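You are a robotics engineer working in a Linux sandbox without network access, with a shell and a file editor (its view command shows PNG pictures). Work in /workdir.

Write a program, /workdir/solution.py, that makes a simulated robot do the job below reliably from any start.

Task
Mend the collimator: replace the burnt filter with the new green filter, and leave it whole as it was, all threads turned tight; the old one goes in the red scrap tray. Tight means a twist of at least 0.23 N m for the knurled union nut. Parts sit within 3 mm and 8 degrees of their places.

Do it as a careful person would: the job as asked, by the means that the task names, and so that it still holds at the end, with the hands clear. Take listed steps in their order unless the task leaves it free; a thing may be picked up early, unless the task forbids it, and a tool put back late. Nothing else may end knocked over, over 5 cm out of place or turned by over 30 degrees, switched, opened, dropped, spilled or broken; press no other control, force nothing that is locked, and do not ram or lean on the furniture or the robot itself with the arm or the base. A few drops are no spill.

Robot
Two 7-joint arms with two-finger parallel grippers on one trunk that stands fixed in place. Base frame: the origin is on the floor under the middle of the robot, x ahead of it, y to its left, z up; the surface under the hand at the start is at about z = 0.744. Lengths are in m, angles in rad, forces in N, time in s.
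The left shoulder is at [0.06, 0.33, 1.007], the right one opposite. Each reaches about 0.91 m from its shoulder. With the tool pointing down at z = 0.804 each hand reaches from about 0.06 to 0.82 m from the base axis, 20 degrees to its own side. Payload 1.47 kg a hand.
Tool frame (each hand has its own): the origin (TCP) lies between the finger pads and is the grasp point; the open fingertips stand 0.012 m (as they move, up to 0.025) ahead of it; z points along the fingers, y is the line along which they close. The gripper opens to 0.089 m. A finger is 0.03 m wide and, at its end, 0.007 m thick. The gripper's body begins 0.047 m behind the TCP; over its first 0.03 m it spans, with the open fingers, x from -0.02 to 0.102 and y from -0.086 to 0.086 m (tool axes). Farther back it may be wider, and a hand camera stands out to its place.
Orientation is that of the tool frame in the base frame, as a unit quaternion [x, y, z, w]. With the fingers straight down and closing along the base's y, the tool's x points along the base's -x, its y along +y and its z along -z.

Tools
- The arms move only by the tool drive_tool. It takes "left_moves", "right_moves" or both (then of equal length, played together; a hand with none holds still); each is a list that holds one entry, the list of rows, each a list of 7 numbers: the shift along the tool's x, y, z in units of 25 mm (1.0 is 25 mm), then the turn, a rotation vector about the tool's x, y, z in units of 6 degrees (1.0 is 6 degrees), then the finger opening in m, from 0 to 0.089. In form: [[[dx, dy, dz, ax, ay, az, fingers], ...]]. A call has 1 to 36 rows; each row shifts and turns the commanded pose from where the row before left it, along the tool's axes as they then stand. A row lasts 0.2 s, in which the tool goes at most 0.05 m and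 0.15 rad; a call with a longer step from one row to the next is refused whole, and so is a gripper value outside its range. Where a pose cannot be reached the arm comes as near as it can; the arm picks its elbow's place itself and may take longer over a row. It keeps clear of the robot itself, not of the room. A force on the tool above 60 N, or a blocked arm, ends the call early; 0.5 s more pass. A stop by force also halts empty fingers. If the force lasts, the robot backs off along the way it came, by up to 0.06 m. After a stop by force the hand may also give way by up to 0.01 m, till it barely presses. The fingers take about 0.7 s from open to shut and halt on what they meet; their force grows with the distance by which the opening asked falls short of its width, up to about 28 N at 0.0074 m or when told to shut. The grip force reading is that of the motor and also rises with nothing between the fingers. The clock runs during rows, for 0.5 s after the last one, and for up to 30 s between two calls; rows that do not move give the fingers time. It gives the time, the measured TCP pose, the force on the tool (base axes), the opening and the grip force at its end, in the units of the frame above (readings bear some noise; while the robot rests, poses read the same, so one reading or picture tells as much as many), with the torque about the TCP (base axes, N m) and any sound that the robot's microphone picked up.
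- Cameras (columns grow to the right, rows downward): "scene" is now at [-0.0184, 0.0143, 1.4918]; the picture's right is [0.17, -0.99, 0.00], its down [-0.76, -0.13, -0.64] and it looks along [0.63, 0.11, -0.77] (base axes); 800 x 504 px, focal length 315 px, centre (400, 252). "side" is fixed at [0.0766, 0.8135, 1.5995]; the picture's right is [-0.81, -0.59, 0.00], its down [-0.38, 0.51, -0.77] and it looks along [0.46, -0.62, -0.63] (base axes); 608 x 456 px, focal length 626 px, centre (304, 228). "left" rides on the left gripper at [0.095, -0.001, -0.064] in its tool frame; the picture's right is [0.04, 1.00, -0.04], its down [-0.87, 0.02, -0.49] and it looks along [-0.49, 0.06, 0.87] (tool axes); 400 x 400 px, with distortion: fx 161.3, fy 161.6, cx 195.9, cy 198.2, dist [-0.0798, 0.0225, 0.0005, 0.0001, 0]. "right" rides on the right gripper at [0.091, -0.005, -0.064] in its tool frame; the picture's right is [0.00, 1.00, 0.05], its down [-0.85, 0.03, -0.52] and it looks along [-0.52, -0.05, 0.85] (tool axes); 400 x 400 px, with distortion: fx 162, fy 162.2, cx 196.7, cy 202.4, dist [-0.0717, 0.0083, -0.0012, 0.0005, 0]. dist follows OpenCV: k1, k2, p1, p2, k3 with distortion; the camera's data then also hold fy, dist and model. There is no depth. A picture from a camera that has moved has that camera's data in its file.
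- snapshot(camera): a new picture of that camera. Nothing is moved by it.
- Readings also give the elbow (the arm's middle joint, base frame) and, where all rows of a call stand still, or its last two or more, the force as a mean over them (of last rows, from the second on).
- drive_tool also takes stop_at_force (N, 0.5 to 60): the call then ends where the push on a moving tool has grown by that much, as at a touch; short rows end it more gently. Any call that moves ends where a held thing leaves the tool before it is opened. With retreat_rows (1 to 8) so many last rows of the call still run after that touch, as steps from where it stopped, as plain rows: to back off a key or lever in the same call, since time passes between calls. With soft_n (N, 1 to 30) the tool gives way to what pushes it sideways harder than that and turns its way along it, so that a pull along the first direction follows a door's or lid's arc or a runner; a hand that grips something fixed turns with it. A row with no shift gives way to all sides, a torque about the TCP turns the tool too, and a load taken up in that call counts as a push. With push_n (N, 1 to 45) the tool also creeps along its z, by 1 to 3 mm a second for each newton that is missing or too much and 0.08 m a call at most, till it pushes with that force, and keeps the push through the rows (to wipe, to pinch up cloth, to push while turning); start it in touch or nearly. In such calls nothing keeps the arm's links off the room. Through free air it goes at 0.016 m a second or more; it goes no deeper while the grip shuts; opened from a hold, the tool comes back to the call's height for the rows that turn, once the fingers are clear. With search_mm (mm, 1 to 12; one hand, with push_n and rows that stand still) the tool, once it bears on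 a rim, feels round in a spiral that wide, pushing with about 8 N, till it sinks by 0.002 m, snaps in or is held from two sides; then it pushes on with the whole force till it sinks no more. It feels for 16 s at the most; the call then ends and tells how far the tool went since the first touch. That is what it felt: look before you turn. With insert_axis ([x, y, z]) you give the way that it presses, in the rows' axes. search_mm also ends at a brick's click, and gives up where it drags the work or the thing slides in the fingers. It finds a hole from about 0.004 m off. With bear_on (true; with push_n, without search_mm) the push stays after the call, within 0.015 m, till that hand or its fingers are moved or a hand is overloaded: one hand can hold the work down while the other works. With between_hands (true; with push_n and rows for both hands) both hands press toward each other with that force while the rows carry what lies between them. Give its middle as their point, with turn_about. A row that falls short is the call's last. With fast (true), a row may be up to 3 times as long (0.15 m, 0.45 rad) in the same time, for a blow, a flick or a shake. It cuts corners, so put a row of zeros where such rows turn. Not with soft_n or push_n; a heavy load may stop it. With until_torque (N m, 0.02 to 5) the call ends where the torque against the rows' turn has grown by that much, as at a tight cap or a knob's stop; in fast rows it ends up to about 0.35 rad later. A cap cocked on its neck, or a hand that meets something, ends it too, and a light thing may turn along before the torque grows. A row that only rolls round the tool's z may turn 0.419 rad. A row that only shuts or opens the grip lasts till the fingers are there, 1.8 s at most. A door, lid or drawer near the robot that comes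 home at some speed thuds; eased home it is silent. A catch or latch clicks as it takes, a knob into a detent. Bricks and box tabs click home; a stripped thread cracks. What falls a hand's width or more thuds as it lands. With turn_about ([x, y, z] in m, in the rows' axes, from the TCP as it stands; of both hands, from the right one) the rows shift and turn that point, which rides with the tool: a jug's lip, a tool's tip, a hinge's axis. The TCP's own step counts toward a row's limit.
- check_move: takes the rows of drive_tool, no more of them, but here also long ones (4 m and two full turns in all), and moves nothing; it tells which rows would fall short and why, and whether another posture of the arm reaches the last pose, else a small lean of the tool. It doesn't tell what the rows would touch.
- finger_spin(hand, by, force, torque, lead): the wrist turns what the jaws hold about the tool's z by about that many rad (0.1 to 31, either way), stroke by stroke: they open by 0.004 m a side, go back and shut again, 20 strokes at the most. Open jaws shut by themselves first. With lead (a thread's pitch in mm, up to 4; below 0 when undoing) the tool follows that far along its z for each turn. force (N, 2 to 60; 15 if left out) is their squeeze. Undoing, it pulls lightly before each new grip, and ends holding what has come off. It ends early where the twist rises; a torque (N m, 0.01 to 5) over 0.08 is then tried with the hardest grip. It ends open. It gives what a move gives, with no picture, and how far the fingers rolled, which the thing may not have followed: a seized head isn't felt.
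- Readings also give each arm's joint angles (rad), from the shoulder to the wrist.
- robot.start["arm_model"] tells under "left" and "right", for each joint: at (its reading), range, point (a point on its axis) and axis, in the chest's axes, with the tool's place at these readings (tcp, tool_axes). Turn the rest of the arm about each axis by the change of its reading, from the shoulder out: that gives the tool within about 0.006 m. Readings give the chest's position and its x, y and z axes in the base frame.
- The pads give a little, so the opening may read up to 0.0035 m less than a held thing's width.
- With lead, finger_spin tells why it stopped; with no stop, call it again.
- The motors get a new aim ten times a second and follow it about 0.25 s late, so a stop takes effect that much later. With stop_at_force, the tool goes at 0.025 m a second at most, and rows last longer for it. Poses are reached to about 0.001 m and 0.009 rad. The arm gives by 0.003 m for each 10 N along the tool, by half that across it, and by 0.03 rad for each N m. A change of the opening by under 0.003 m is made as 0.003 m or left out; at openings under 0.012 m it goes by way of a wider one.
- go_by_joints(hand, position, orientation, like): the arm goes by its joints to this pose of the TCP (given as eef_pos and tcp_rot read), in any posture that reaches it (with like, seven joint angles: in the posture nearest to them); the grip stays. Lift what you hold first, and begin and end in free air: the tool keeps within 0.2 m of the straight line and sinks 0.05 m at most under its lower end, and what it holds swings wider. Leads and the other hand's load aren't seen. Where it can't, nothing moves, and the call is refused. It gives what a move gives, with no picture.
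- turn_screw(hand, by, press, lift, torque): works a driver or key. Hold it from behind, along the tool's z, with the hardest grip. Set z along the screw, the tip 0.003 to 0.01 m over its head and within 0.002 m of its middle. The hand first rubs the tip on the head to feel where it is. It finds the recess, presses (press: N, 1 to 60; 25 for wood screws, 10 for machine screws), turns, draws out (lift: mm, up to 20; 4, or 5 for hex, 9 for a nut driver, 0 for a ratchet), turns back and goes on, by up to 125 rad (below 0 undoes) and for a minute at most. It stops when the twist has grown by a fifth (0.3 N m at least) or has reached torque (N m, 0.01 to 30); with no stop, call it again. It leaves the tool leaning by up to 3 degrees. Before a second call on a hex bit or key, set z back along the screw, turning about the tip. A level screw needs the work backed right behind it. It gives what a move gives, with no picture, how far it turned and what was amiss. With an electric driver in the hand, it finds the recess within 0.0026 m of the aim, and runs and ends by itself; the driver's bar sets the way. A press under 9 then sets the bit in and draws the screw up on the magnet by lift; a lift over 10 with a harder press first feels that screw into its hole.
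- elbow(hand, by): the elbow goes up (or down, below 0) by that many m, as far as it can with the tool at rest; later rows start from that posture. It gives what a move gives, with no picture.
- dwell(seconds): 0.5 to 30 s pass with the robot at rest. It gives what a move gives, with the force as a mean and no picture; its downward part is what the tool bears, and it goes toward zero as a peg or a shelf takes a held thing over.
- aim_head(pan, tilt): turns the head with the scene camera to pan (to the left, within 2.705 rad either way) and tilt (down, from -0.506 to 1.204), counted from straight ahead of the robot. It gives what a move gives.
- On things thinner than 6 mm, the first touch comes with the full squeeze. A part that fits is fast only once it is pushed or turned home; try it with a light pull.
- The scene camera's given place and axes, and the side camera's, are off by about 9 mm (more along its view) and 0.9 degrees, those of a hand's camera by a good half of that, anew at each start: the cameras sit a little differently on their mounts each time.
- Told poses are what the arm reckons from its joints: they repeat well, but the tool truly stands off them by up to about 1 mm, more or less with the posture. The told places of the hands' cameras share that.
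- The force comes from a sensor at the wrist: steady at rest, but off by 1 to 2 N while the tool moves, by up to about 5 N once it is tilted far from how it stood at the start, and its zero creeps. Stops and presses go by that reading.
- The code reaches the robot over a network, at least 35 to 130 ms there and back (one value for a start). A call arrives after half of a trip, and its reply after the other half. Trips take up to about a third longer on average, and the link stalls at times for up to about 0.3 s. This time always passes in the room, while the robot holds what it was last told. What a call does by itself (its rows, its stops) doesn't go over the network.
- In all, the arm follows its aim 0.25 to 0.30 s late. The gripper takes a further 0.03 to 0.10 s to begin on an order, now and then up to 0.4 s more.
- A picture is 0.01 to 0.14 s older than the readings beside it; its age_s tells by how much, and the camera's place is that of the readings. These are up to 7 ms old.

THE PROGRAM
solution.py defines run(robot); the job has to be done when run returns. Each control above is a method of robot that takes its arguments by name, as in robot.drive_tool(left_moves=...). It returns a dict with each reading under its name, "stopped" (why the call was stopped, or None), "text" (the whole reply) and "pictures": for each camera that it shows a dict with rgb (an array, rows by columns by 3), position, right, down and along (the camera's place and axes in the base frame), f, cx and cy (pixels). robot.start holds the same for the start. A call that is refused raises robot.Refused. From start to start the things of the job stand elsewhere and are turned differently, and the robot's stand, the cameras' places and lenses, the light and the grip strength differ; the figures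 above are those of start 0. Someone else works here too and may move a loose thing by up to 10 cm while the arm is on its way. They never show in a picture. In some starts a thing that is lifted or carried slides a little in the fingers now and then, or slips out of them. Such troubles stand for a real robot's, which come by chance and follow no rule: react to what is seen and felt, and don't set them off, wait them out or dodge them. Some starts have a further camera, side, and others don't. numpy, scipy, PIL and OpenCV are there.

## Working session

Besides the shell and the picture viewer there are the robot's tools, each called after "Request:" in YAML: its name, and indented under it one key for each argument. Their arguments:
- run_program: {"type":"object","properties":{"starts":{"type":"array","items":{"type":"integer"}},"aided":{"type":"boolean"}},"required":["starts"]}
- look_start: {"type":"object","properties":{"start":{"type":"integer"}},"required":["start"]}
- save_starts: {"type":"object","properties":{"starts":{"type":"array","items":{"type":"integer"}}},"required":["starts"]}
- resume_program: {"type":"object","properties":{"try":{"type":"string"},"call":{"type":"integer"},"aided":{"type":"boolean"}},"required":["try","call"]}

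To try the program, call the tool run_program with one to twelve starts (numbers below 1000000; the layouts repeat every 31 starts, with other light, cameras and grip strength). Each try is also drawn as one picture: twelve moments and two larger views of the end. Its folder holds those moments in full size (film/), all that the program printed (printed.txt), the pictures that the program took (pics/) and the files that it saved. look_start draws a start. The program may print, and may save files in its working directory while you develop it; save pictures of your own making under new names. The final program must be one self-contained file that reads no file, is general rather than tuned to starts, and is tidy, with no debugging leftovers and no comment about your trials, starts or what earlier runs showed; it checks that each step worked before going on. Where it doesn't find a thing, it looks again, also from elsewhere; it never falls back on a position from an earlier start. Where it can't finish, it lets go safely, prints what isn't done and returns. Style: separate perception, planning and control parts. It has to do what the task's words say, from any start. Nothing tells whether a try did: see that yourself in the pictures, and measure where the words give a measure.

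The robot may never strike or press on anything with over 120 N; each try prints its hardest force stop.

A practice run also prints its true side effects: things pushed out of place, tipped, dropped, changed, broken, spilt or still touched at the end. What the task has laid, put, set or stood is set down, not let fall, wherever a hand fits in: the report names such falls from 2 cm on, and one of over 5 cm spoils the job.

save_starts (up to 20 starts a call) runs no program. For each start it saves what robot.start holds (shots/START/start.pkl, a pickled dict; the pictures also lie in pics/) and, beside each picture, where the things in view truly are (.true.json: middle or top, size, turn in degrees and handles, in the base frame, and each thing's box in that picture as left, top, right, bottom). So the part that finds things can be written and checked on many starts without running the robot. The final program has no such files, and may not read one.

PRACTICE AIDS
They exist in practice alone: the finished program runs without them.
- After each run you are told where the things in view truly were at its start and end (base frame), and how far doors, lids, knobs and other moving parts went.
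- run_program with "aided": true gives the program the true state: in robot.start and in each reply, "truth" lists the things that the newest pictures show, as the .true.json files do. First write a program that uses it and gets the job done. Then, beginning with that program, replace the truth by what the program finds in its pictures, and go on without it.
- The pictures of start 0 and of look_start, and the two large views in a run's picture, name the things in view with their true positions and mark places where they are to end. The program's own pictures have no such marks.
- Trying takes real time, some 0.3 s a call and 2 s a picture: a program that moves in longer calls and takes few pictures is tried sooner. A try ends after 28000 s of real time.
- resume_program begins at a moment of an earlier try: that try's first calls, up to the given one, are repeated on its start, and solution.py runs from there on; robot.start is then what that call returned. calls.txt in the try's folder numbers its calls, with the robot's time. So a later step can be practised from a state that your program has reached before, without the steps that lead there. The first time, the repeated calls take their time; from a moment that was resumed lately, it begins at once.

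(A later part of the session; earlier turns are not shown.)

```bash
cd /workdir && wc -l src/*.py && cat src/job.py
```

```text
  143 src/ctl.py
  105 src/geo.py
  502 src/job.py
  269 src/plan.py
  406 src/things.py
  152 src/vis.py
 1577 total
# ======================================================================================================================
# Control: turning the nut
# ======================================================================================================================

LEAD = 0.0015 / (2 * np.pi)
TIGHT = 0.40


class Turner:
    """Turns the nut on the stand in strokes."""

    def __init__(self, planner, arm, tilt):
        self.planner, self.scene, self.arm, self.tilt = planner, planner.scene, arm, tilt
        self.nut = self.scene.nut
        self.span = planner.span(arm, tilt)

    @property
    def roll(self):
        return wrap(split_axes(self.arm.aim.R)[1] - self.arm.outward(self.nut.pose.p))

    def pose(self, roll):
        return self.planner.grasp(self.nut, self.nut.pose, self.arm.outward(self.nut.pose.p) + roll, self.tilt)

    def regrip(self, roll):
        """Lets go, rolls to where a stroke begins and grips the nut again."""
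        arm = self.arm
        if not arm.opening:
            arm.release(0.014)
        count = 1 + int(abs(roll - self.roll) / (0.25 if self.tilt else 0.4))
        if arm.drive([self.pose(angle) for angle in np.linspace(self.roll, roll, count + 1)[1:]], fast=True):
            raise Mishap("the hand met something while going round the union nut")
        arm.tare()
        arm.grip(self.nut)

    def turn_by(self, angle, press=0.0, **options):
        """Turns the nut round the axis on which the jaws have centred, following its thread; tells if it was stopped."""
        scene, hand, start = self.scene, self.arm.pose, self.roll
        across = at_level(hand.R[:, 1], 0)
        scene.plate.pose = slid(scene.plate.pose, *across[:2] * ((hand.p - self.nut.pose.p) @ across))
        scene.restack()
        hold = relative(self.pose(start), hand).p
        angles = np.linspace(0, angle, 2 + int(abs(angle) / 0.13))[1:]
        poses = [self.pose(start + done) for done in angles]
        stopped = self.arm.drive([Pose(placed(hold, pose) + (LEAD * done - GIVE[2] * press) * UP, pose.R)
                                  for done, pose in zip(angles, poses)], **options)
        scene.nut_rise = np.clip(scene.nut_rise + LEAD * (self.roll - start), 0, THREAD_LENGTH)
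        scene.restack()
        return bool(stopped)

    def stroke(self, end, limit, press):
        """Turns the nut till the tool's roll is at the end; tells whether the twist reached the limit before."""
        count = 1 + int(abs(end - self.roll) / 1.4)
        angle = (end - self.roll) / count
        return any(self.turn_by(angle, press, until_torque=max(0.08, limit + np.sign(angle) * self.arm.wrench[1, 2]))
                   for _ in range(count))

    def lifts_off(self):
        """Tries the nut with a light pull."""
        height = self.arm.pose.p[2]
        return not self.arm.feel(raised(self.arm.aim, 0.007), 5, step=0.0012) and self.arm.pose.p[2] > height + 0.0045

    def undo(self):
        """Unscrews the nut, and ends holding it just above the thread."""
        for _ in range(int(8 * np.pi / self.span) + 2):
            self.regrip(-self.span)
            held = relative(self.arm.pose, self.nut.pose)
            if self.stroke(self.span, 0.75, -2.0):
                self.stroke(max(self.roll - 0.3, -self.span - 0.1), 0.3, 0)
            if self.lifts_off():
                self.scene.nut_rise = THREAD_LENGTH
                self.nut.pose = Pose(chained(self.arm.pose, held).p, np.eye(3))
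                return
        raise Unfinished("the union nut doesn't come off")

    def do_up(self):
        """Runs the nut down till it resists and tightens it. It must have gone down its whole thread."""
        for _ in range(int(8 * np.pi / self.span) + 4):
            if self.roll < 0.3 - self.span:
                self.regrip(self.span)
            if self.stroke(-self.span, 0.12, 1.5) and self.tighten():
                if self.scene.nut_rise > 0.3 * THREAD_LENGTH:
                    self.scene.sound_layers = 0
                    raise Mishap("the union nut jams on its thread")
                return
        raise Mishap("the union nut doesn't come tight")

    def tighten(self):
        """Turns on in small steps; tells whether the nut bore the twist that counts as tight."""
        for _ in range(30):
            if self.arm.wrench[1, 2] > TIGHT:
                return True
            if self.roll < -self.span:
                self.regrip(self.span / 2)
            self.turn_by(-0.035)
        return False


# ======================================================================================================================
# Control: the job
# ======================================================================================================================

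MOST_STEPS = 40
SURVEY_SPOTS = ((0.545, 0.14), (0.545, -0.02))
FURTHER_SPOTS = ((0.47, 0.26), (0.42, 0.05), (0.6, 0.3))


class Job:
    def __init__(self, robot):
        self.robot = robot
        self.arms = [Arm(robot, "right"), Arm(robot, "left")]
        self.arm = self.arms[-1]
        self.scene = Scene()
        self.planner = Planner(self.scene, self.arms)
        self.first_views = {}
        self.just_found = []

    # ---- getting about

    def use(self, arm):
        """Gives the work area to one arm."""
        if arm is not self.arm:
            self.rest()
        self.arm = arm

    def rest(self):
        arm = self.arm
        above = within_reach(arm, Pose(at_level(arm.aim.p, max(arm.aim.p[2], 1.05)), arm.aim.R))
        arm.go(above, Pose(np.array([0.36, 1.2 * arm.shoulder[1], 1.1]), tool_axes(-arm.sense)))

    def travel(self, goal, opening=None):
        arm = self.arm
        if opening and not arm.load:
            arm.opening = opening
        arm.go(*self.planner.way(arm, goal, max(arm.opening, arm.reading("grip_width")), arm.load, arm.held))

    def by_nearness(self, point):
        return sorted(self.arms, key=lambda arm: apart(point, arm.shoulder) - 0.05 * (arm is self.arm))

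    # ---- looking

    def overlook(self, point, height):
        """Takes a picture from about straight above a point."""
        heading = self.arm.outward(point)
        pose = Pose(at_level(point - 0.03 * toward(heading), self.scene.table + height), tool_axes(heading, 0.45))
        self.travel(within_reach(self.arm, pose), WIDE_OPEN)
        return self.arm.look()

    def look_over(self, arm, spots):
        """Takes pictures of the table from high above."""
        self.use(arm)
        views = []
        for x, y in spots:
            self.travel(Pose(np.array([x, arm.sense * y, 1.04]), tool_axes(0, 0.26)), WIDE_OPEN)
            views.append(arm.look())
        return views

    def look_round(self, arm, point):
        """Takes pictures of a point from near by, from as many sides as an arm gets to."""
        views = []
        for pose in self.planner.viewpoints(arm, point, 3):
            self.use(arm)
            self.travel(pose, 0.07)
            views.append(arm.look())
        return views

    def find_slabs(self, views):
        """Finds the stand, the board and the tray, adding views from further places till all are seen."""
        further = list(product(reversed(self.arms), FURTHER_SPOTS))
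        for slab in self.scene.slabs:
            while not self.scene.discover(slab, sum(views.values(), [])):
                if not further:
                    raise Unfinished(f"the {slab.name} isn't to be seen")
                arm, spot = further.pop(0)
                views[arm] += self.look_over(arm, [spot])

    def calibrate(self, views):
        for _ in range(2):
            changes, share = self.scene.measure([views[arm] for arm in self.arms])
            for arm, change in zip(self.arms, changes):
                arm.mount = arm.mount + change
                views[arm] = [view.remounted(change) for view in views[arm]]
        self.scene.map_strangers(sum(views.values(), []))
        return share

    def survey(self):
        """Finds the slabs, measures the collimator and sets the cameras' mounts right."""
        scene, views = self.scene, {}
        for _ in range(3):
            for arm in self.arms:
                seen = self.look_over(arm, SURVEY_SPOTS)
                change = mount_from_fingers(seen)
                arm.mount, views[arm] = arm.mount + change, [view.remounted(change) for view in seen]
            self.find_slabs(views)
            self.calibrate(views)
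            for arm in reversed(self.arms):
                views[arm] += self.look_round(arm, scene.tube.middle)
            if self.keep_sight(scene.plate, views[self.arm][-1]) and self.calibrate(views) > 0.5:
                break
        self.first_views = {arm: [(view, scene.cover(view)) for view in views[arm]] for arm in self.arms}
        scene.new.last_seen = scene.board.pose.p

    def keep_sight(self, slab, view):
        """Updates a slab's place, looking from higher up if need be; tells whether the view has it where it was."""
        before = slab.pose.p
        if self.scene.track(slab, view):
            return apart(slab.pose.p, before) < 0.006
        for shift, height in (((0, 0, 0), 0.17), ((-0.06, 0.08, 0), 0.26), ((-0.06, -0.08, 0), 0.26)):
            if self.scene.track(slab, self.overlook(before + shift, height)):
                return False
        raise Unfinished(f"the {slab.name} isn't to be seen")

    def likely_spots(self, part):
        """Looks for a lost part, first where it was and then farther around. The steel nut has no colour to go by."""
        scene, arms = self.scene, self.by_nearness(part.last_seen)
        if part is not scene.nut:
            self.use(arms[0])
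            yield from scene.spots_like(part, [self.overlook(part.last_seen, 0.16)])[:2]
        for arm in arms:
            views = self.look_over(arm, SURVEY_SPOTS)
            for slab in scene.slabs:
                scene.track(slab, min(views, key=lambda view: apart(view.p, slab.pose.p)))
            if part is scene.nut:
                yield from scene.spots_changed(part, views, self.first_views[arm])
            else:
                yield from scene.spots_like(part, views + self.look_over(arm, FURTHER_SPOTS))[:4]

    def search(self, part):
        """Finds a lost part and how it lies. It goes round twice, as the part may still have been rolling."""
        for _ in range(2):
            tried = []
            for spot in self.likely_spots(part):
                if all(apart(spot, old) > 0.008 for old in tried):
                    tried.append(spot)
                    views = self.look_round(self.by_nearness(spot)[0], spot + part.height / 2 * UP)
                    if views and self.scene.inspect(part, views, spot):
                        self.just_found.append(part)
                        return self.scene.map_strangers(views)
        raise Unfinished(f"the {part.name} isn't to be found")

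    def take_stock(self):
        """Sees what is on the stand, which may be a part that has fallen back, and what is still on the board."""
        scene = self.scene
        fallen = [part for part in scene.parts if not part.pose and apart(part.last_seen, scene.plate.pose.p) < 0.03]
        scene.stack += fallen[:1]
        scene.restack()
        for _ in range(2):
            top = scene.stack[-1].middle if scene.stack else scene.seat(scene.new)
            views = self.look_round(self.by_nearness(top)[0], top + 0.02 * UP) or [self.overlook(top, 0.17)]
            if self.keep_sight(scene.plate, views[0]):
                break
        scene.check_stack(views)
        if scene.loose:
            scene.check_loose(self.overlook(scene.board.pose.p, 0.16))

    def sight(self, part):
        """Takes a new look at a part that isn't held and at its neighbours; tells whether all are where they were."""
        scene, view = self.scene, self.arm.look()
        if part in scene.stack:
            return self.keep_sight(scene.plate, view)
        if not scene.follow(part, [view]) and self.just_found.count(part) < 2:
            part.lose()
        return scene.check_loose(view, spare=self.just_found + [part])

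    def sight_load(self, view):
        """Sees how far the held part has slid down in the fingers; tells whether it was seen."""
        seen = self.scene.follow(self.arm.load, [view], (0.0002, 0.0002, 0.004))
        self.arm.take(self.arm.load)
        return seen

    # ---- picking

    def reach_round(self, part, grasp):
        """Brings the open jaws down around a part; gives up, with the hand clear, if something has been moved."""
        arm, hold = self.arm, grasp.p - part.pose.p
        top = self.scene.tube if part in self.scene.stack and part is self.scene.nut else part
        above = max(HOVER, placed(top.points, top.pose)[:, 2].max() + 0.04 - grasp.p[2])
        self.travel(raised(grasp, above), part.gap(relative(grasp, part.pose)) + JAW_ROOM)
        if not self.sight(part):
            return False
        grasp = Pose(part.pose.p + hold, grasp.R)
        arm.go(raised(grasp, above - 0.008))
        if arm.feel(arm.trued(grasp), 6):
            raise Mishap(f"the fingers met something on the way to the {part.name}")
        if apart(grasp.p, arm.pose.p) > 0.001:
            arm.drive([arm.trued(grasp)])
        return True

    def lift(self, part, height):
        """Sees how a part sits in the jaws and lifts it straight up."""
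        arm, scene = self.arm, self.scene
        part.pose = chained(arm.pose, part.squeezed(relative(arm.pose, part.pose)))
        scene.follow(part, [arm.look()])
        if part in scene.stack:
            scene.unstack()
        arm.take(part)
        self.just_found.clear()
        goal = raised(arm.aim, height)
        if arm.feel(goal, 8) and arm.feel(goal, 12):
            raise Mishap(f"the {part.name} is caught")

    def unscrew(self):
        scene, nut, strokes = self.scene, self.scene.nut, self.planner.strokes()
        if strokes is None:
            raise Unfinished("the union nut is out of reach")
        self.use(strokes.arm)
        turner = Turner(self.planner, self.arm, strokes.tilt)
        if not self.reach_round(nut, turner.pose(0 if strokes.tilt else np.pi / 2 - strokes.span)):
            return False
        turner.undo()
        height = scene.tube.pose.p[2] + scene.tube.height + 0.01 - nut.pose.p[2]
        if not reaches(self.arm, raised(self.arm.aim, height)):
            self.arm.drive([turner.pose(roll) for roll in np.arange(turner.roll, 0, -0.13)])
        self.lift(nut, height)
        return True

    def pick(self, part, goal):
        """Picks a part up; gives where it is to go first, or none if things weren't where they had been."""
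        if part is self.scene.nut and part in self.scene.stack:
            return goal if self.unscrew() else None
        transfer = self.planner.transfer(part, goal, self.arm)
        if transfer is None:
            raise Unfinished(f"the {part.name} is out of reach")
        self.use(transfer.arm)
        try:
            if not self.reach_round(part, transfer.grasp):
                return None
            self.arm.grip(part)
        except Mishap:
            self.planner.shunned.append(transfer.grasp)
            raise
        self.lift(part, 0.02)
        return transfer.goal

    # ---- placing

    def bring_over(self, part, stop, goal):
        """Carries the held part over its next stop; gives the tool's pose to set it down there, if there is one."""
        arm, scene = self.arm, self.scene
        for looked_before in (False, True):
            spots = None if stop is goal else self.planner.relay_spots(part, goal)
            pose = self.planner.placing(arm, part, arm.held, stop, spots).pose
            if pose is None:
                return None
            self.travel(raised(pose, HOVER + scene.tube.height * (part is scene.nut and stop is scene.plate)))
            view = arm.look()
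            if stop is not scene.plate:
                if looked_before or pose.R[2, 0] > 0.55 or self.keep_sight(stop, view):
                    return pose
            elif self.keep_sight(stop, view) and self.sight_load(view):
                return self.planner.setting(part, arm.held, pose.R, scene.seat(part))
        return None

    def set_down(self, part, pose):
        arm, scene = self.arm, self.scene
        arm.touch_down(pose, 3)
        if arm.pose.p[2] > pose.p[2] + 0.012:
            self.planner.shunned.append(pose)
            raise Mishap(f"something is in the way of the {part.name}")
        arm.release()
        standing = lean_of(part.pose) < 0.2
        if standing:
            part.pose = Pose(at_level(part.pose.p, scene.level(part.pose.p)), np.eye(3))
        arm.go(raised(arm.aim, HOVER))
        if not (standing and scene.follow(part, [arm.look()])):
            part.lose()

    def over_seat(self, part):
        return part.pose.p[2] - self.scene.seat(part)[2]

    def insert(self, part, pose):
        """Sets a ring or the tube into its seat, feeling round for it if it lands on the rim."""
        arm, scene = self.arm, self.scene
        arm.touch_down(pose, 4)
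        if self.over_seat(part) > 0.0012:
            self.sight_load(arm.look())
        landed = self.over_seat(part)
        if 0.0012 < landed < 0.007:
            arm.drive([arm.aim] * 5, push_n=5, search_mm=4, insert_axis=(-arm.aim.R[2]).tolist())
            arm.check_load()
        if not -0.004 < self.over_seat(part) < max(0.002, landed - 0.002):
            scene.sound_layers = max(0, len(scene.stack) - 1)
            raise Mishap(f"the {part.name} doesn't go into its seat")
        arm.release()
        scene.stack.append(part)
        scene.restack()
        arm.go(raised(Pose(arm.aim.p, pose.R), HOVER))
        view = arm.look()
        scene.track(scene.plate, view)
        if not scene.follow(part, [view]) or apart(part.pose.p, scene.seat(part)) > 0.0025:
            raise Mishap(f"the {part.name} doesn't sit in its seat")

    def screw_on(self, nut, pose):
        """Lowers the nut over the tube onto its thread and turns it tight."""
        arm, scene = self.arm, self.scene
        arm.go(Pose(at_level(pose.p, arm.aim.p[2] - 0.003), pose.R))
        arm.touch_down(pose, 3)
        if self.over_seat(nut) > 0.008:
            raise Mishap("the union nut doesn't get down to its thread")
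        arm.load = None
        scene.stack.append(nut)
        scene.restack()
        Turner(self.planner, arm, np.arcsin(pose.R[2, 0]) * (pose.R[2, 0] > 0.05)).do_up()
        arm.release()
        arm.go(within_reach(arm, raised(arm.aim, 0.09)))

    def deliver(self, part, stop, goal):
        """Takes the held part to the next stop on the way to its goal, or else to the board."""
        scene = self.scene
        pose = self.bring_over(part, stop, goal)
        if pose is None and stop is not scene.board:
            return self.deliver(part, scene.board, goal)
        if pose is None:
            raise Unfinished(f"there is no place within reach for the {part.name}")
        if stop is not scene.plate:
            return self.set_down(part, pose)
        (self.screw_on if part is scene.nut else self.insert)(part, pose)
        scene.sound_layers = len(scene.stack)

    # ---- the steps

    def step(self):
        """Makes the next move; tells whether the job is done."""
        scene = self.scene
        if not scene.wanted and scene.tube not in scene.stack:
            view = self.overlook(scene.plate.pose.p, 0.13)
            if not self.keep_sight(scene.plate, view):
                return False
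            scene.sort_rings(view)
        for part in scene.parts:
            if not part.pose:
                self.search(part)
        move = self.planner.next_move()
        if move is None:
            return True
        part, goal = move
        try:
            stop = self.pick(part, goal)
            if stop:
                self.deliver(part, stop, goal)
        except Mishap:
            if part in scene.loose and not self.arm.load:
                part.lose()
            raise
        return False

    def back_off(self):
        """After a mishap: gets the hand clear and empty."""
        arm, scene = self.arm, self.scene
        if not arm.load and not arm.opening:
            arm.release()
        over_tube = scene.tube in scene.stack and apart(arm.aim.p, scene.plate.pose.p) < 0.05
        rise = max(0.01, scene.table + (0.18 if over_tube else 0.11) - arm.aim.p[2])
        arm.feel(within_reach(arm, raised(arm.aim, rise)), 15)
        if arm.load:
            self.deliver(arm.load, scene.board, scene.board)

    def mend(self):
        shaken = False
        self.survey()
        for _ in range(MOST_STEPS):
            try:
                if shaken:
                    self.back_off()
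                    self.take_stock()
                    shaken = False
                if self.step():
                    return
            except Mishap as mishap:
                print(f"Trying again: {mishap}.")
                shaken = True
        raise Unfinished("too much has gone wrong")

    def left_to_do(self):
        scene = self.scene
        sound = scene.stack[:scene.sound_layers]
        steps = {"put the burnt filter in the tray": scene.old in scene.loose and scene.tray.beyond(scene.old.middle) < 0,
                 "fit the green filter": scene.new in sound,
                 "put the collimator together and tighten its nut": sound == scene.wanted}
        return [step for step, done in steps.items() if not done]

    def leave(self):
        """Sets down what is still held, on the board or else straight below, and takes the hand away."""
        arm, scene = self.arm, self.scene
        with suppress(Mishap, Unfinished, self.robot.Refused):
            if arm.load:
                self.back_off()
        with suppress(Mishap, self.robot.Refused):
            if arm.load:
                arm.feel(Pose(at_level(arm.aim.p, scene.table), arm.aim.R), 4)
            if not arm.opening:
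                arm.release()
        with suppress(Mishap, self.robot.Refused):
            self.rest()


def run(robot):
    job = Job(robot)
    try:
        job.mend()
    except (Mishap, Unfinished, robot.Refused) as trouble:
        print(f"Stopped: {trouble}. Not done: {'; '.join(job.left_to_do())}.")
    job.leave()
```

```bash
cd /workdir && cat src/geo.py src/ctl.py src/plan.py
```

```text
"""Mends the collimator: takes it apart, scraps the burnt filter, fits the green one and tightens the nut."""

from collections import namedtuple
from contextlib import suppress
from itertools import product

import cv2
import numpy as np
from scipy.ndimage import gaussian_filter1d
from scipy.spatial.transform import Rotation

# ======================================================================================================================
# Geometry
# ======================================================================================================================

UP = np.array([0.0, 0.0, 1.0])
Pose = namedtuple("Pose", "p R")


def unit(v):
    return v / np.linalg.norm(v)


def turn(rotvec):
    return cv2.Rodrigues(np.asarray(rotvec, float))[0]


def rotvec_of(R):
    return Rotation.from_matrix(R).as_rotvec()


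def wrap(angle):
    return (angle + np.pi) % (2 * np.pi) - np.pi


def bearing(v):
    return np.arctan2(v[1], v[0])


def toward(angle):
    return np.array([np.cos(angle), np.sin(angle), 0.0])


def at_level(point, z):
    return np.array([point[0], point[1], z])


def apart(a, b):
    """Distance as seen from above."""
    return np.linalg.norm((np.asarray(a) - b)[..., :2], axis=-1)


def placed(points, pose):
    return np.asarray(points) @ pose.R.T + pose.p


def raised(pose, dz):
    return Pose(pose.p + dz * UP, pose.R)


def slid(pose, dx, dy, yaw=0.0):
    return Pose(pose.p + [dx, dy, 0], turn(yaw * UP) @ pose.R)


def chained(frame, pose):
    return Pose(placed(pose.p, frame), frame.R @ pose.R)


def relative(frame, pose):
    return Pose((pose.p - frame.p) @ frame.R, frame.R.T @ pose.R)


def swing_to(axis):
    """Rotation vector of the shortest turn that takes UP to the axis."""
    return toward(bearing(axis) + np.pi / 2) * np.arctan2(np.hypot(*axis[:2]), axis[2])


def lean_of(pose):
    return np.linalg.norm(swing_to(pose.R[:, 2]))


def tool_axes(heading, tilt=0.0):
    """Tool pointing down, its camera toward the heading, its fingers tilted that way."""
    return turn(heading * UP) @ turn([0.0, -tilt, 0.0]) @ np.diag([1.0, -1.0, -1.0])


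def split_axes(R):
    """A tool orientation as (swing away from straight down, heading)."""
    swing = swing_to(-R[:, 2])
    return swing, bearing(turn(-swing) @ R[:, 0])


def lathe(*profile):
    """Points of a convex solid of revolution, from its (radius, height) pairs in mm."""
    angles = np.linspace(0, 2 * np.pi, 36, endpoint=False)
    return np.array([r * toward(a) + z * UP for r, z in profile for a in angles]) / 1000


def box(*spans):
    return np.array(list(product(*spans)), float)


def tip_ahead(opening):
    """How far the fingertips stand ahead of the TCP."""
    return np.sqrt(0.055 ** 2 - (opening / 2 - 0.009) ** 2) - 0.030
# ======================================================================================================================
# Control: one arm
# ======================================================================================================================

WIDE_OPEN = 0.089
GIVE = np.array([0.00015, 0.00015, 0.0003])


class Mishap(Exception):
    """A step went wrong and may be tried again."""


class Unfinished(Exception):
    """The job can't be completed."""


class Arm:
    """Moves one arm, and keeps its commanded pose, its readings and what it holds."""

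    def __init__(self, robot, side):
        self.robot, self.side, self.reply = robot, side, robot.start
        model = robot.start["arm_model"][side]
        self.shoulder = np.array(robot.start["chest position"]) + model["point"][0]
        self.sense = np.sign(self.shoulder[1])
        self.aim, self.opening = self.pose, WIDE_OPEN
        self.mount, self.unloaded = np.zeros(6), np.zeros((2, 3))
        self.load = self.held = self.gap = None

    def reading(self, name):
        return np.array(self.reply[f"{self.side}_{name}"], float)

    @property
    def pose(self):
        return Pose(self.reading("eef_pos"), Rotation.from_quat(self.reading("tcp_rot")).as_matrix())

    @property
    def roll(self):
        return self.sense * self.reading("joint angles")[6]

    @property
    def wrench(self):
        """Force and torque on the tool since it was last in free air."""
        return np.array([self.reading("wrist_force"), self.reading("wrist_torque")]) - self.unloaded @ self.pose.R.T

    def tare(self):
        self.unloaded = self.unloaded + self.wrench @ self.pose.R

    def outward(self, point):
        return bearing(point - self.shoulder)

    def look(self):
        picture = dict(self.robot.snapshot(camera=self.side)["pictures"][self.side])
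        return View(picture, self.pose, float(self.reading("grip_width")), self.mount)

    def drive(self, poses, **options):
        """Plays the poses as rows; gives why it was stopped, if it was."""
        for first in range(0, len(poses), 36):
            path = [self.aim] + poses[first:first + 36]
            steps = [relative(before, after) for before, after in zip(path, path[1:])]
            rows = np.array([[*step.p / 0.025, *np.degrees(rotvec_of(step.R)) / 6, self.opening] for step in steps])
            self.reply = self.robot.drive_tool(**{f"{self.side}_moves": [rows.tolist()]}, **options)
            if self.load:
                self.load.pose = chained(self.pose, self.held)
            if self.reply["stopped"] or "push_n" in options:
                self.reckon_aim(Pose(self.pose.p, path[-1].R) if "stop_at_force" in options else self.pose)
                return self.reply["stopped"]
            self.reckon_aim(path[-1])
        return None

    def reckon_aim(self, aim):
        """The commanded pose isn't told: it can differ from the measured one only by the arm's give and its play."""
        force, torque = self.wrench
        relaxed = Pose(self.pose.p - GIVE * force, turn(-0.03 * torque) @ self.pose.R)
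        play = relative(relaxed, aim)
        self.aim = chained(relaxed, Pose(np.clip(0.7 * play.p, -0.0008, 0.0008),
                                         turn(np.clip(0.7 * rotvec_of(play.R), -0.008, 0.008))))

    def go(self, *corners):
        """Moves through free air by way of the corners, gently if something is held."""
        for _ in range(3):
            poses, start = [], self.aim
            for corner in corners:
                leg = between(self, start, corner, *((0.025, 0.14) if self.load else (0.035, 0.3)))
                poses += [within_reach(self, pose) for pose in leg + leg[-1:]]
                start = corner
            stopped = self.drive(poses[:-2] + [corners[-1]] * 2, fast=not self.load)
            self.check_load()
            if stopped:
                raise Mishap(f"the {self.side} arm was stopped: {stopped}")
            miss = relative(corners[-1], self.pose)
            if np.linalg.norm(miss.p) < 0.004 and np.linalg.norm(rotvec_of(miss.R)) < 0.03:
                return self.tare()
            corners = corners[-1:]
        raise Mishap(f"the {self.side} arm doesn't get to its pose")

    def trued(self, pose):
        """The aim that brings the tool to a pose straight below, given how far it now stands beside its aim."""
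        return Pose(pose.p + at_level(self.aim.p - self.pose.p, 0), pose.R)

    def feel(self, goal, force, step=0.005):
        """Moves straight to a pose or till it is resisted; tells whether it was."""
        stopped = self.drive(between(self, self.aim, goal, step, 0.05), stop_at_force=force)
        self.check_load()
        return bool(stopped)

    def touch_down(self, goal, force):
        """Lowers the tool toward the goal, and a little past it, till it bears on something."""
        self.feel(raised(self.trued(goal), 0.008), 4, step=0.004)
        goal, before = self.trued(goal), np.inf
        for _ in range(4):
            met = self.feel(raised(goal, -0.01), force, step=0.001)
            high = self.pose.p[2] - goal.p[2]
            if not met or high < 0.0007 or before - high < 0.0005:
                break
            before = high

    def jaws(self, opening):
        self.opening = opening
        self.drive([self.aim])

    def holds(self):
        return -0.0045 < self.reading("grip_width") - self.gap < 0.003

    def grip(self, part):
        self.gap = part.gap(relative(self.pose, part.pose))
        self.jaws(0.0)
        if not self.holds():
            self.drive([self.aim] * 2)
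        if not self.holds():
            raise Mishap(f"the jaws missed the {part.name}")

    def take(self, part):
        self.load, self.held = part, relative(self.pose, part.pose)

    def release(self, room=JAW_ROOM):
        self.load = None
        self.jaws(min(WIDE_OPEN, float(self.reading("grip_width")) + room))

    def check_load(self):
        if self.load and not self.holds():
            part, self.load = self.load, None
            part.lose()
            raise Mishap(f"the {part.name} slipped out")
# ======================================================================================================================
# Planning
# ======================================================================================================================

REACH = 0.627
MAX_ROLL = 2.6
ROLLS = np.linspace(-2.4, 2.4, 17)
TILTS = (0.0, 0.17, 0.34, 0.5)
RIGHTING_TILTS = np.arange(-0.45, 1.1, 0.15)
HOVER = 0.04
JAW_ROOM = 0.018

Choice = namedtuple("Choice", "cost pose")
Transfer = namedtuple("Transfer", "cost arm grasp goal")
Strokes = namedtuple("Strokes", "cost arm tilt span")
NO_CHOICE = Choice(np.inf, None)


def cheapest(choices, default=NO_CHOICE):
    return min(choices, key=lambda choice: choice.cost, default=default)


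def awkwardness(tilt):
    """The cost of a tilt; it is higher for one that lowers the camera toward the table."""
    return max(1.5 * tilt, -2.5 * tilt)


def reaches(arm, pose):
    """Whether the wrist, which lies behind the TCP and beside the tool's axis, is near enough to the shoulder."""
    wrist = (pose.p - 0.247 * pose.R[:, 2] - arm.shoulder) @ pose.R
    return np.hypot(wrist[2], np.hypot(*wrist[:2]) - 0.076) <= REACH


def within_reach(arm, pose):
    for _ in range(200):
        if reaches(arm, pose):
            break
        pose = Pose(pose.p - 0.002 * toward(arm.outward(pose.p)), pose.R)
    return pose


def clearance(pose, opening, points):
    """Distance from the gripper to the nearest of the points; below 0 if one is inside it."""
    half, tip = opening / 2, tip_ahead(opening)
    spans = np.array([[(-0.016, 0.016), (-1, half + 0.011), (-0.05, tip)],
                      [(-0.019, 0.019), (-1, half + 0.026), (-0.05, tip - 0.033)],
                      [(-0.019, 0.019), (-1, half + 0.042), (-0.08, -0.028)],
                      [(-0.025, 0.108), (-1, 0.055), (-0.25, -0.047)],
                      [(-0.05, 0.12), (-1, 0.06), (-0.25, -0.075)],
                      [(-0.09, 0.09), (-1, 0.09), (-0.33, -0.19)]])
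    local = (points - pose.p) @ pose.R
    local[:, 1] = np.abs(local[:, 1])
    return np.maximum(spans[:, None, :, 0] - local, local - spans[:, None, :, 1]).max(2).min(initial=1.0)


def between(arm, start, goal, step, swing_step):
    """Even steps to a pose. The tool rolls the way round that keeps its last joint in range."""
    ends = []
    for pose in (start, goal):
        swing, heading = split_axes(pose.R)
        middle = arm.outward(pose.p) + (arm.roll if np.allclose(pose.R, arm.aim.R, atol=0.1) else 0)
        ends.append(np.array([*pose.p, *swing, middle + wrap(heading - middle)]))
    change = ends[1] - ends[0]
    count = 1 + int(max(np.linalg.norm(change[:3]) / step, (np.linalg.norm(change[3:6]) + abs(change[6])) / swing_step))
    return [Pose(x[:3], turn(x[3:6]) @ tool_axes(x[6])) for x in np.linspace(*ends, count + 1)[1:]]


class Planner:
    """Chooses arms, grasps, parking places, viewpoints and ways."""

    def __init__(self, scene, arms):
        self.scene, self.arms = scene, arms
        self.shunned = []  # poses at which the hand has met something unknown

    def next_move(self):
        """The part that has to be moved next and its goal, or none if the job is done."""
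        scene, stack = self.scene, self.scene.stack
        if not scene.wanted or stack != scene.wanted[:scene.sound_layers]:
            return stack[-1], scene.tray if stack[-1] is scene.old else scene.board
        if scene.tray.beyond(scene.old.middle) > -0.01:
            return scene.old, scene.tray
        return (scene.wanted[len(stack)], scene.plate) if stack != scene.wanted else None

    def obstacles(self, spare=()):
        """Points on the known things, and points on whatever may stand beyond the free table."""
        scene = self.scene
        edge = np.linspace(-0.5, 0.5, 9)
        rim = np.vstack([box(edge, (-0.5, 0.5), (1,)), box((-0.5, 0.5), edge, (1,))])
        known = [placed(part.points[::3], part.pose) for part in scene.parts if part.pose and part not in spare]
        known += [placed(rim * slab.size - 0.003 * UP, slab.pose) for slab in (scene.plate, scene.tray) if slab.pose]
        if scene.plate.pose and scene.plate not in spare:
            known.append(placed(BOSS[::3] * scene.scale, scene.plate.pose))
        unknown = [np.insert(scene.strangers, 2, scene.table + z, 1) for z in (0.03, 0.07, 0.12, 0.18)]
        return np.vstack(known + [np.zeros((0, 3))]), np.vstack(unknown)

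    def rate(self, arm, pose, opening, obstacles, lift=HOVER + 0.02):
        """A pose with its cost: infinite if it can't be taken or left upward, higher the nearer it comes to things."""
        camera_end = placed([0.115, 0, -0.047], pose)
        roll = wrap(split_axes(pose.R)[1] - arm.outward(pose.p))
        if not (reaches(arm, pose) and reaches(arm, raised(pose, lift))) or abs(roll) > MAX_ROLL \
                or camera_end[2] < self.scene.level(camera_end, 0.05) + 0.006:
            return NO_CHOICE
        known, unknown = (clearance(pose, opening, points) for points in obstacles)
        if known < 0.002:
            return NO_CHOICE
        failures = sum(1 + abs(pose.R[:, 1] @ bad.R[:, 1]) ** 4 for bad in self.shunned if apart(pose.p, bad.p) < 0.03)
        return Choice(100 * max(0, 0.016 - known) + 30 * max(0, 0.012 - unknown) + 0.03 * roll ** 2 + failures, pose)

    def grasp(self, part, pose, heading, tilt):
        """Tool pose that pinches a part, with the fingertips clear of what it rests on."""
        R = tool_axes(heading, tilt)
        gap = part.gap(relative(Pose(pose.p, R), pose))
        tip = part.pinch_point(pose) + part.bite * R[:, 2]
        half = (gap + JAW_ROOM) / 2 + 0.007
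        corners = placed(box((-0.015, 0.015), (-half, half), (0,)), Pose(tip, R))
        floors = np.array([self.scene.level(corner, 0.002) for corner in corners])
        if lean_of(pose) < 0.01:
            floors = np.maximum(floors, pose.p[2] + SPIGOT * self.scene.scale)
        lack = max(0, floors.max() + 0.0015 - corners[:, 2].min())
        aside = np.clip(lack / 0.005, 0, 1) * np.clip(0.018 * np.sin(tilt), -0.009, 0.009) * R[:, 0]
        return Pose(tip + aside + max(0, lack - aside[2]) * UP - tip_ahead(gap) * R[:, 2], R)

    def grasps(self, arm, part):
        """The best grasp for each angle that the part's axis can have in the jaws."""
        scene, along = self.scene, bearing(part.pose.R[:, 2])
        obstacles = self.obstacles(scene.stack + [scene.plate] if part in scene.stack else [part])

        def rated(heading, tilt, extra=0.0):
            pose = self.grasp(part, part.pose, heading, tilt)
            gap = part.gap(relative(pose, part.pose))
            bite = tip_ahead(gap) - (part.pinch_point(part.pose) - pose.p) @ pose.R[:, 2]
            if lean_of(part.pose) < 0.7:
                bite += 0.003
            choice = self.rate(arm, pose, gap + JAW_ROOM, obstacles) if bite > 0 else NO_CHOICE
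            return Choice(choice.cost + extra + 600 * max(0, 0.005 - bite), choice.pose)

        if abs(part.pose.R[2, 2]) > 0.9999:
            found = [cheapest(rated(arm.outward(part.middle) + roll, tilt) for roll in ROLLS)
                     for tilt in (TILTS if part.upright else RIGHTING_TILTS)]
        else:
            found = [cheapest(rated(along + way + skew, tilt, 4 * abs(skew)) for skew in (0, -0.3, 0.3))
                     for way, tilt in product((0, np.pi), RIGHTING_TILTS)]
        if abs(part.pose.R[2, 2]) < 0.35:
            found += [rated(along + way, tilt, 6) for way, tilt in product((-np.pi / 2, np.pi / 2), TILTS)]
        return [choice for choice in found if choice.pose]

    def spots(self, part, goal):
        """Places on a goal (the stand, the board or the tray) for a part, with their costs."""
        scene = self.scene
        if goal is scene.plate:
            return [(0, scene.seat(part))]
        inset = 0.042 if goal is scene.tray else part.radius + 0.01
        shares = (-1, 0, 1) if goal is scene.tray else np.linspace(-1, 1, 5)
        spots = placed(box(shares, shares, (0,)) * (goal.size / 2 - inset), goal.pose)
        spots[:, 2] = goal.top
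        if goal is scene.tray:
            return [(20 * apart(spot, goal.pose.p), spot) for spot in spots]
        costs = 2 * apart(spots, scene.plate.pose.p)
        for other in scene.parts:
            if other.pose and other is not part:
                room = apart(spots[:, None], placed(other.points[::3], other.pose)).min(1) - part.radius
                costs += np.where(room < 0.015, np.inf, 4 * np.exp(-room / 0.025))
        return sorted(zip(costs, spots), key=lambda entry: entry[0])

    def placing(self, arm, part, held, goal, spots=None):
        """Best tool pose to set down a part that has the pose held in the tool, as near to upright as it can be."""
        scene = self.scene
        angle = np.arctan2(held.R[0, 2], -held.R[2, 2])
        if part.gap(held) != part.width:
            tilts = [(tilt, awkwardness(tilt)) for tilt in TILTS]
        elif goal is scene.plate or goal is scene.board and -0.1 < angle < 0.6:
            tilts = [(angle, 0)]
        else:
            tilts = [(tilt, 5 * abs(tilt - angle) + awkwardness(tilt) - awkwardness(np.clip(angle, 0, 0.5)))
                     for tilt in (np.clip(angle, -0.55, 1.1), -0.3, 0.7, 0.9) + TILTS]
        obstacles = self.obstacles([part] + (scene.stack + [goal] if goal is scene.plate else []))
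        lift = scene.tube.height + HOVER if part is scene.nut and goal is scene.plate else HOVER + 0.02
        best = NO_CHOICE
        for (cost, spot), (tilt, misfit), roll in product(spots or self.spots(part, goal), tilts, ROLLS):
            if cost + misfit < best.cost:
                pose = self.setting(part, held, tool_axes(arm.outward(spot) + roll, tilt), spot)
                rating = self.rate(arm, pose, part.gap(held) + JAW_ROOM, obstacles, lift).cost
                best = cheapest([best, Choice(cost + misfit + rating, pose)])
        return best

    @staticmethod
    def setting(part, held, R, spot):
        """Tool pose with the axes R at which the held part, or else a fingertip, just rests on a spot."""
        tips = box((-0.015, 0.015), (0,), (tip_ahead(part.gap(held)),))
        lowest = (np.vstack([placed(part.points, held), tips]) @ R[2]).min()
        standing = R[2] @ held.R[:, 2] > 0.95
        return Pose(spot - at_level(R @ placed((0 if standing else part.height / 2) * UP, held), lowest), R)

    def transfer(self, part, goal, busy):
        """The best way to take a part to its goal. One that has to be righted or handed over goes to the board."""
        scene, options = self.scene, []
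        direct = goal is scene.tray or part.upright
        for stop in ([goal] if direct else []) + [scene.board]:
            for arm in self.arms:
                for cost, grasp in self.grasps(arm, part):
                    held = part.squeezed(relative(grasp, part.pose))
                    cost += awkwardness(np.arcsin(grasp.R[2, 0])) + 0.6 * (arm is not busy)
                    if cost < cheapest(options).cost:
                        spots = None if stop is goal else self.relay_spots(part, goal)
                        options.append(Transfer(cost + self.placing(arm, part, held, stop, spots).cost, arm, grasp, stop))
            if np.isfinite(cheapest(options).cost):
                return cheapest(options)
        return None

    def relay_spots(self, part, goal):
        spots = [(cost + 10 * apart(spot, goal.pose.p), spot) for cost, spot in self.spots(part, self.scene.board)]
        return sorted(spots, key=lambda entry: entry[0])

    def span(self, arm, tilt):
        """How far to either side of outward the tool can roll with the nut."""
        nut = self.scene.nut
        pose = Pose(self.scene.seat(nut) + (0.012 - self.scene.nut_rise) * UP, np.eye(3))
        return max([0] + [roll for roll in np.linspace(0.5, MAX_ROLL, 22)
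                          if reaches(arm, self.grasp(nut, pose, arm.outward(pose.p) + roll, tilt))])

    def strokes(self):
        """The arm and tilt that turn the nut in the longest strokes and can lift it off and park it."""
        scene, nut, options = self.scene, self.scene.nut, []
        for arm, tilt in product(self.arms, TILTS):
            grasp = self.grasp(nut, nut.pose, arm.outward(nut.middle), tilt)
            span = self.span(arm, tilt)
            if span and reaches(arm, raised(grasp, scene.tube.height + HOVER)):
                parking = self.placing(arm, nut, relative(grasp, nut.pose), scene.board).cost
                options.append(Strokes(3 * tilt + 2 / span + parking, arm, tilt, span))
        return cheapest(options, None)

    def viewpoints(self, arm, point, count):
        """Poses from which the camera sees a point from near by and from directions far apart."""
        obstacles, options = self.obstacles(), []
        for roll, (tilt, back), height in product(ROLLS[2:-2], ((0, 0), (0.3, 0.01), (0.6, 0.12)), (0.08, 0.13)):
            heading = arm.outward(point) + roll
            wish = point + height * UP - back * toward(heading)
            pose = within_reach(arm, Pose(wish, tool_axes(heading, tilt)))
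            if apart(pose.p, wish) < 0.05:
                choice = self.rate(arm, pose, 0.07, obstacles, lift=0)
                options.append(Choice(choice.cost + 10 * height, choice.pose))
        options, chosen = [option for option in options if option.pose], []

        def sight(pose):
            return unit(placed([0.093, 0, -0.064], pose) - point)

        while options and len(chosen) < count:
            chosen.append(min(options, key=lambda option: option.cost - 3 * min(
                [np.linalg.norm(sight(option.pose) - sight(pose)) for pose in chosen] or [sight(option.pose)[2]])).pose)
        return chosen

    def way(self, arm, goal, opening, load=None, held=None):
        """Corners of a way to a pose: up just far enough, across, and down."""
        known, unknown = self.obstacles([load])
        path = between(arm, arm.aim, goal, 0.02, 0.3)
        least = min(0, *(clearance(pose, opening, unknown) - 0.01 for pose in (arm.aim, goal)))

        def clear(pose):
            if load:
                points = placed(placed(load.points[::3], held), pose)
                under = known[apart(known[:, None], points).min(1) < 0.02]
                if points[:, 2].min() < under[:, 2].max(initial=0) + 0.012:
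                    return False
            return clearance(pose, opening, known) > 0.012 and clearance(pose, opening, unknown) > least

        level = max(arm.aim.p[2], goal.p[2])
        while not all(clear(Pose(at_level(pose.p, level), pose.R)) for pose in path):
            level += 0.01
        return [Pose(at_level(pose.p, level), pose.R) for pose in (arm.aim, goal) if level > pose.p[2] + 0.003] + [goal]
```

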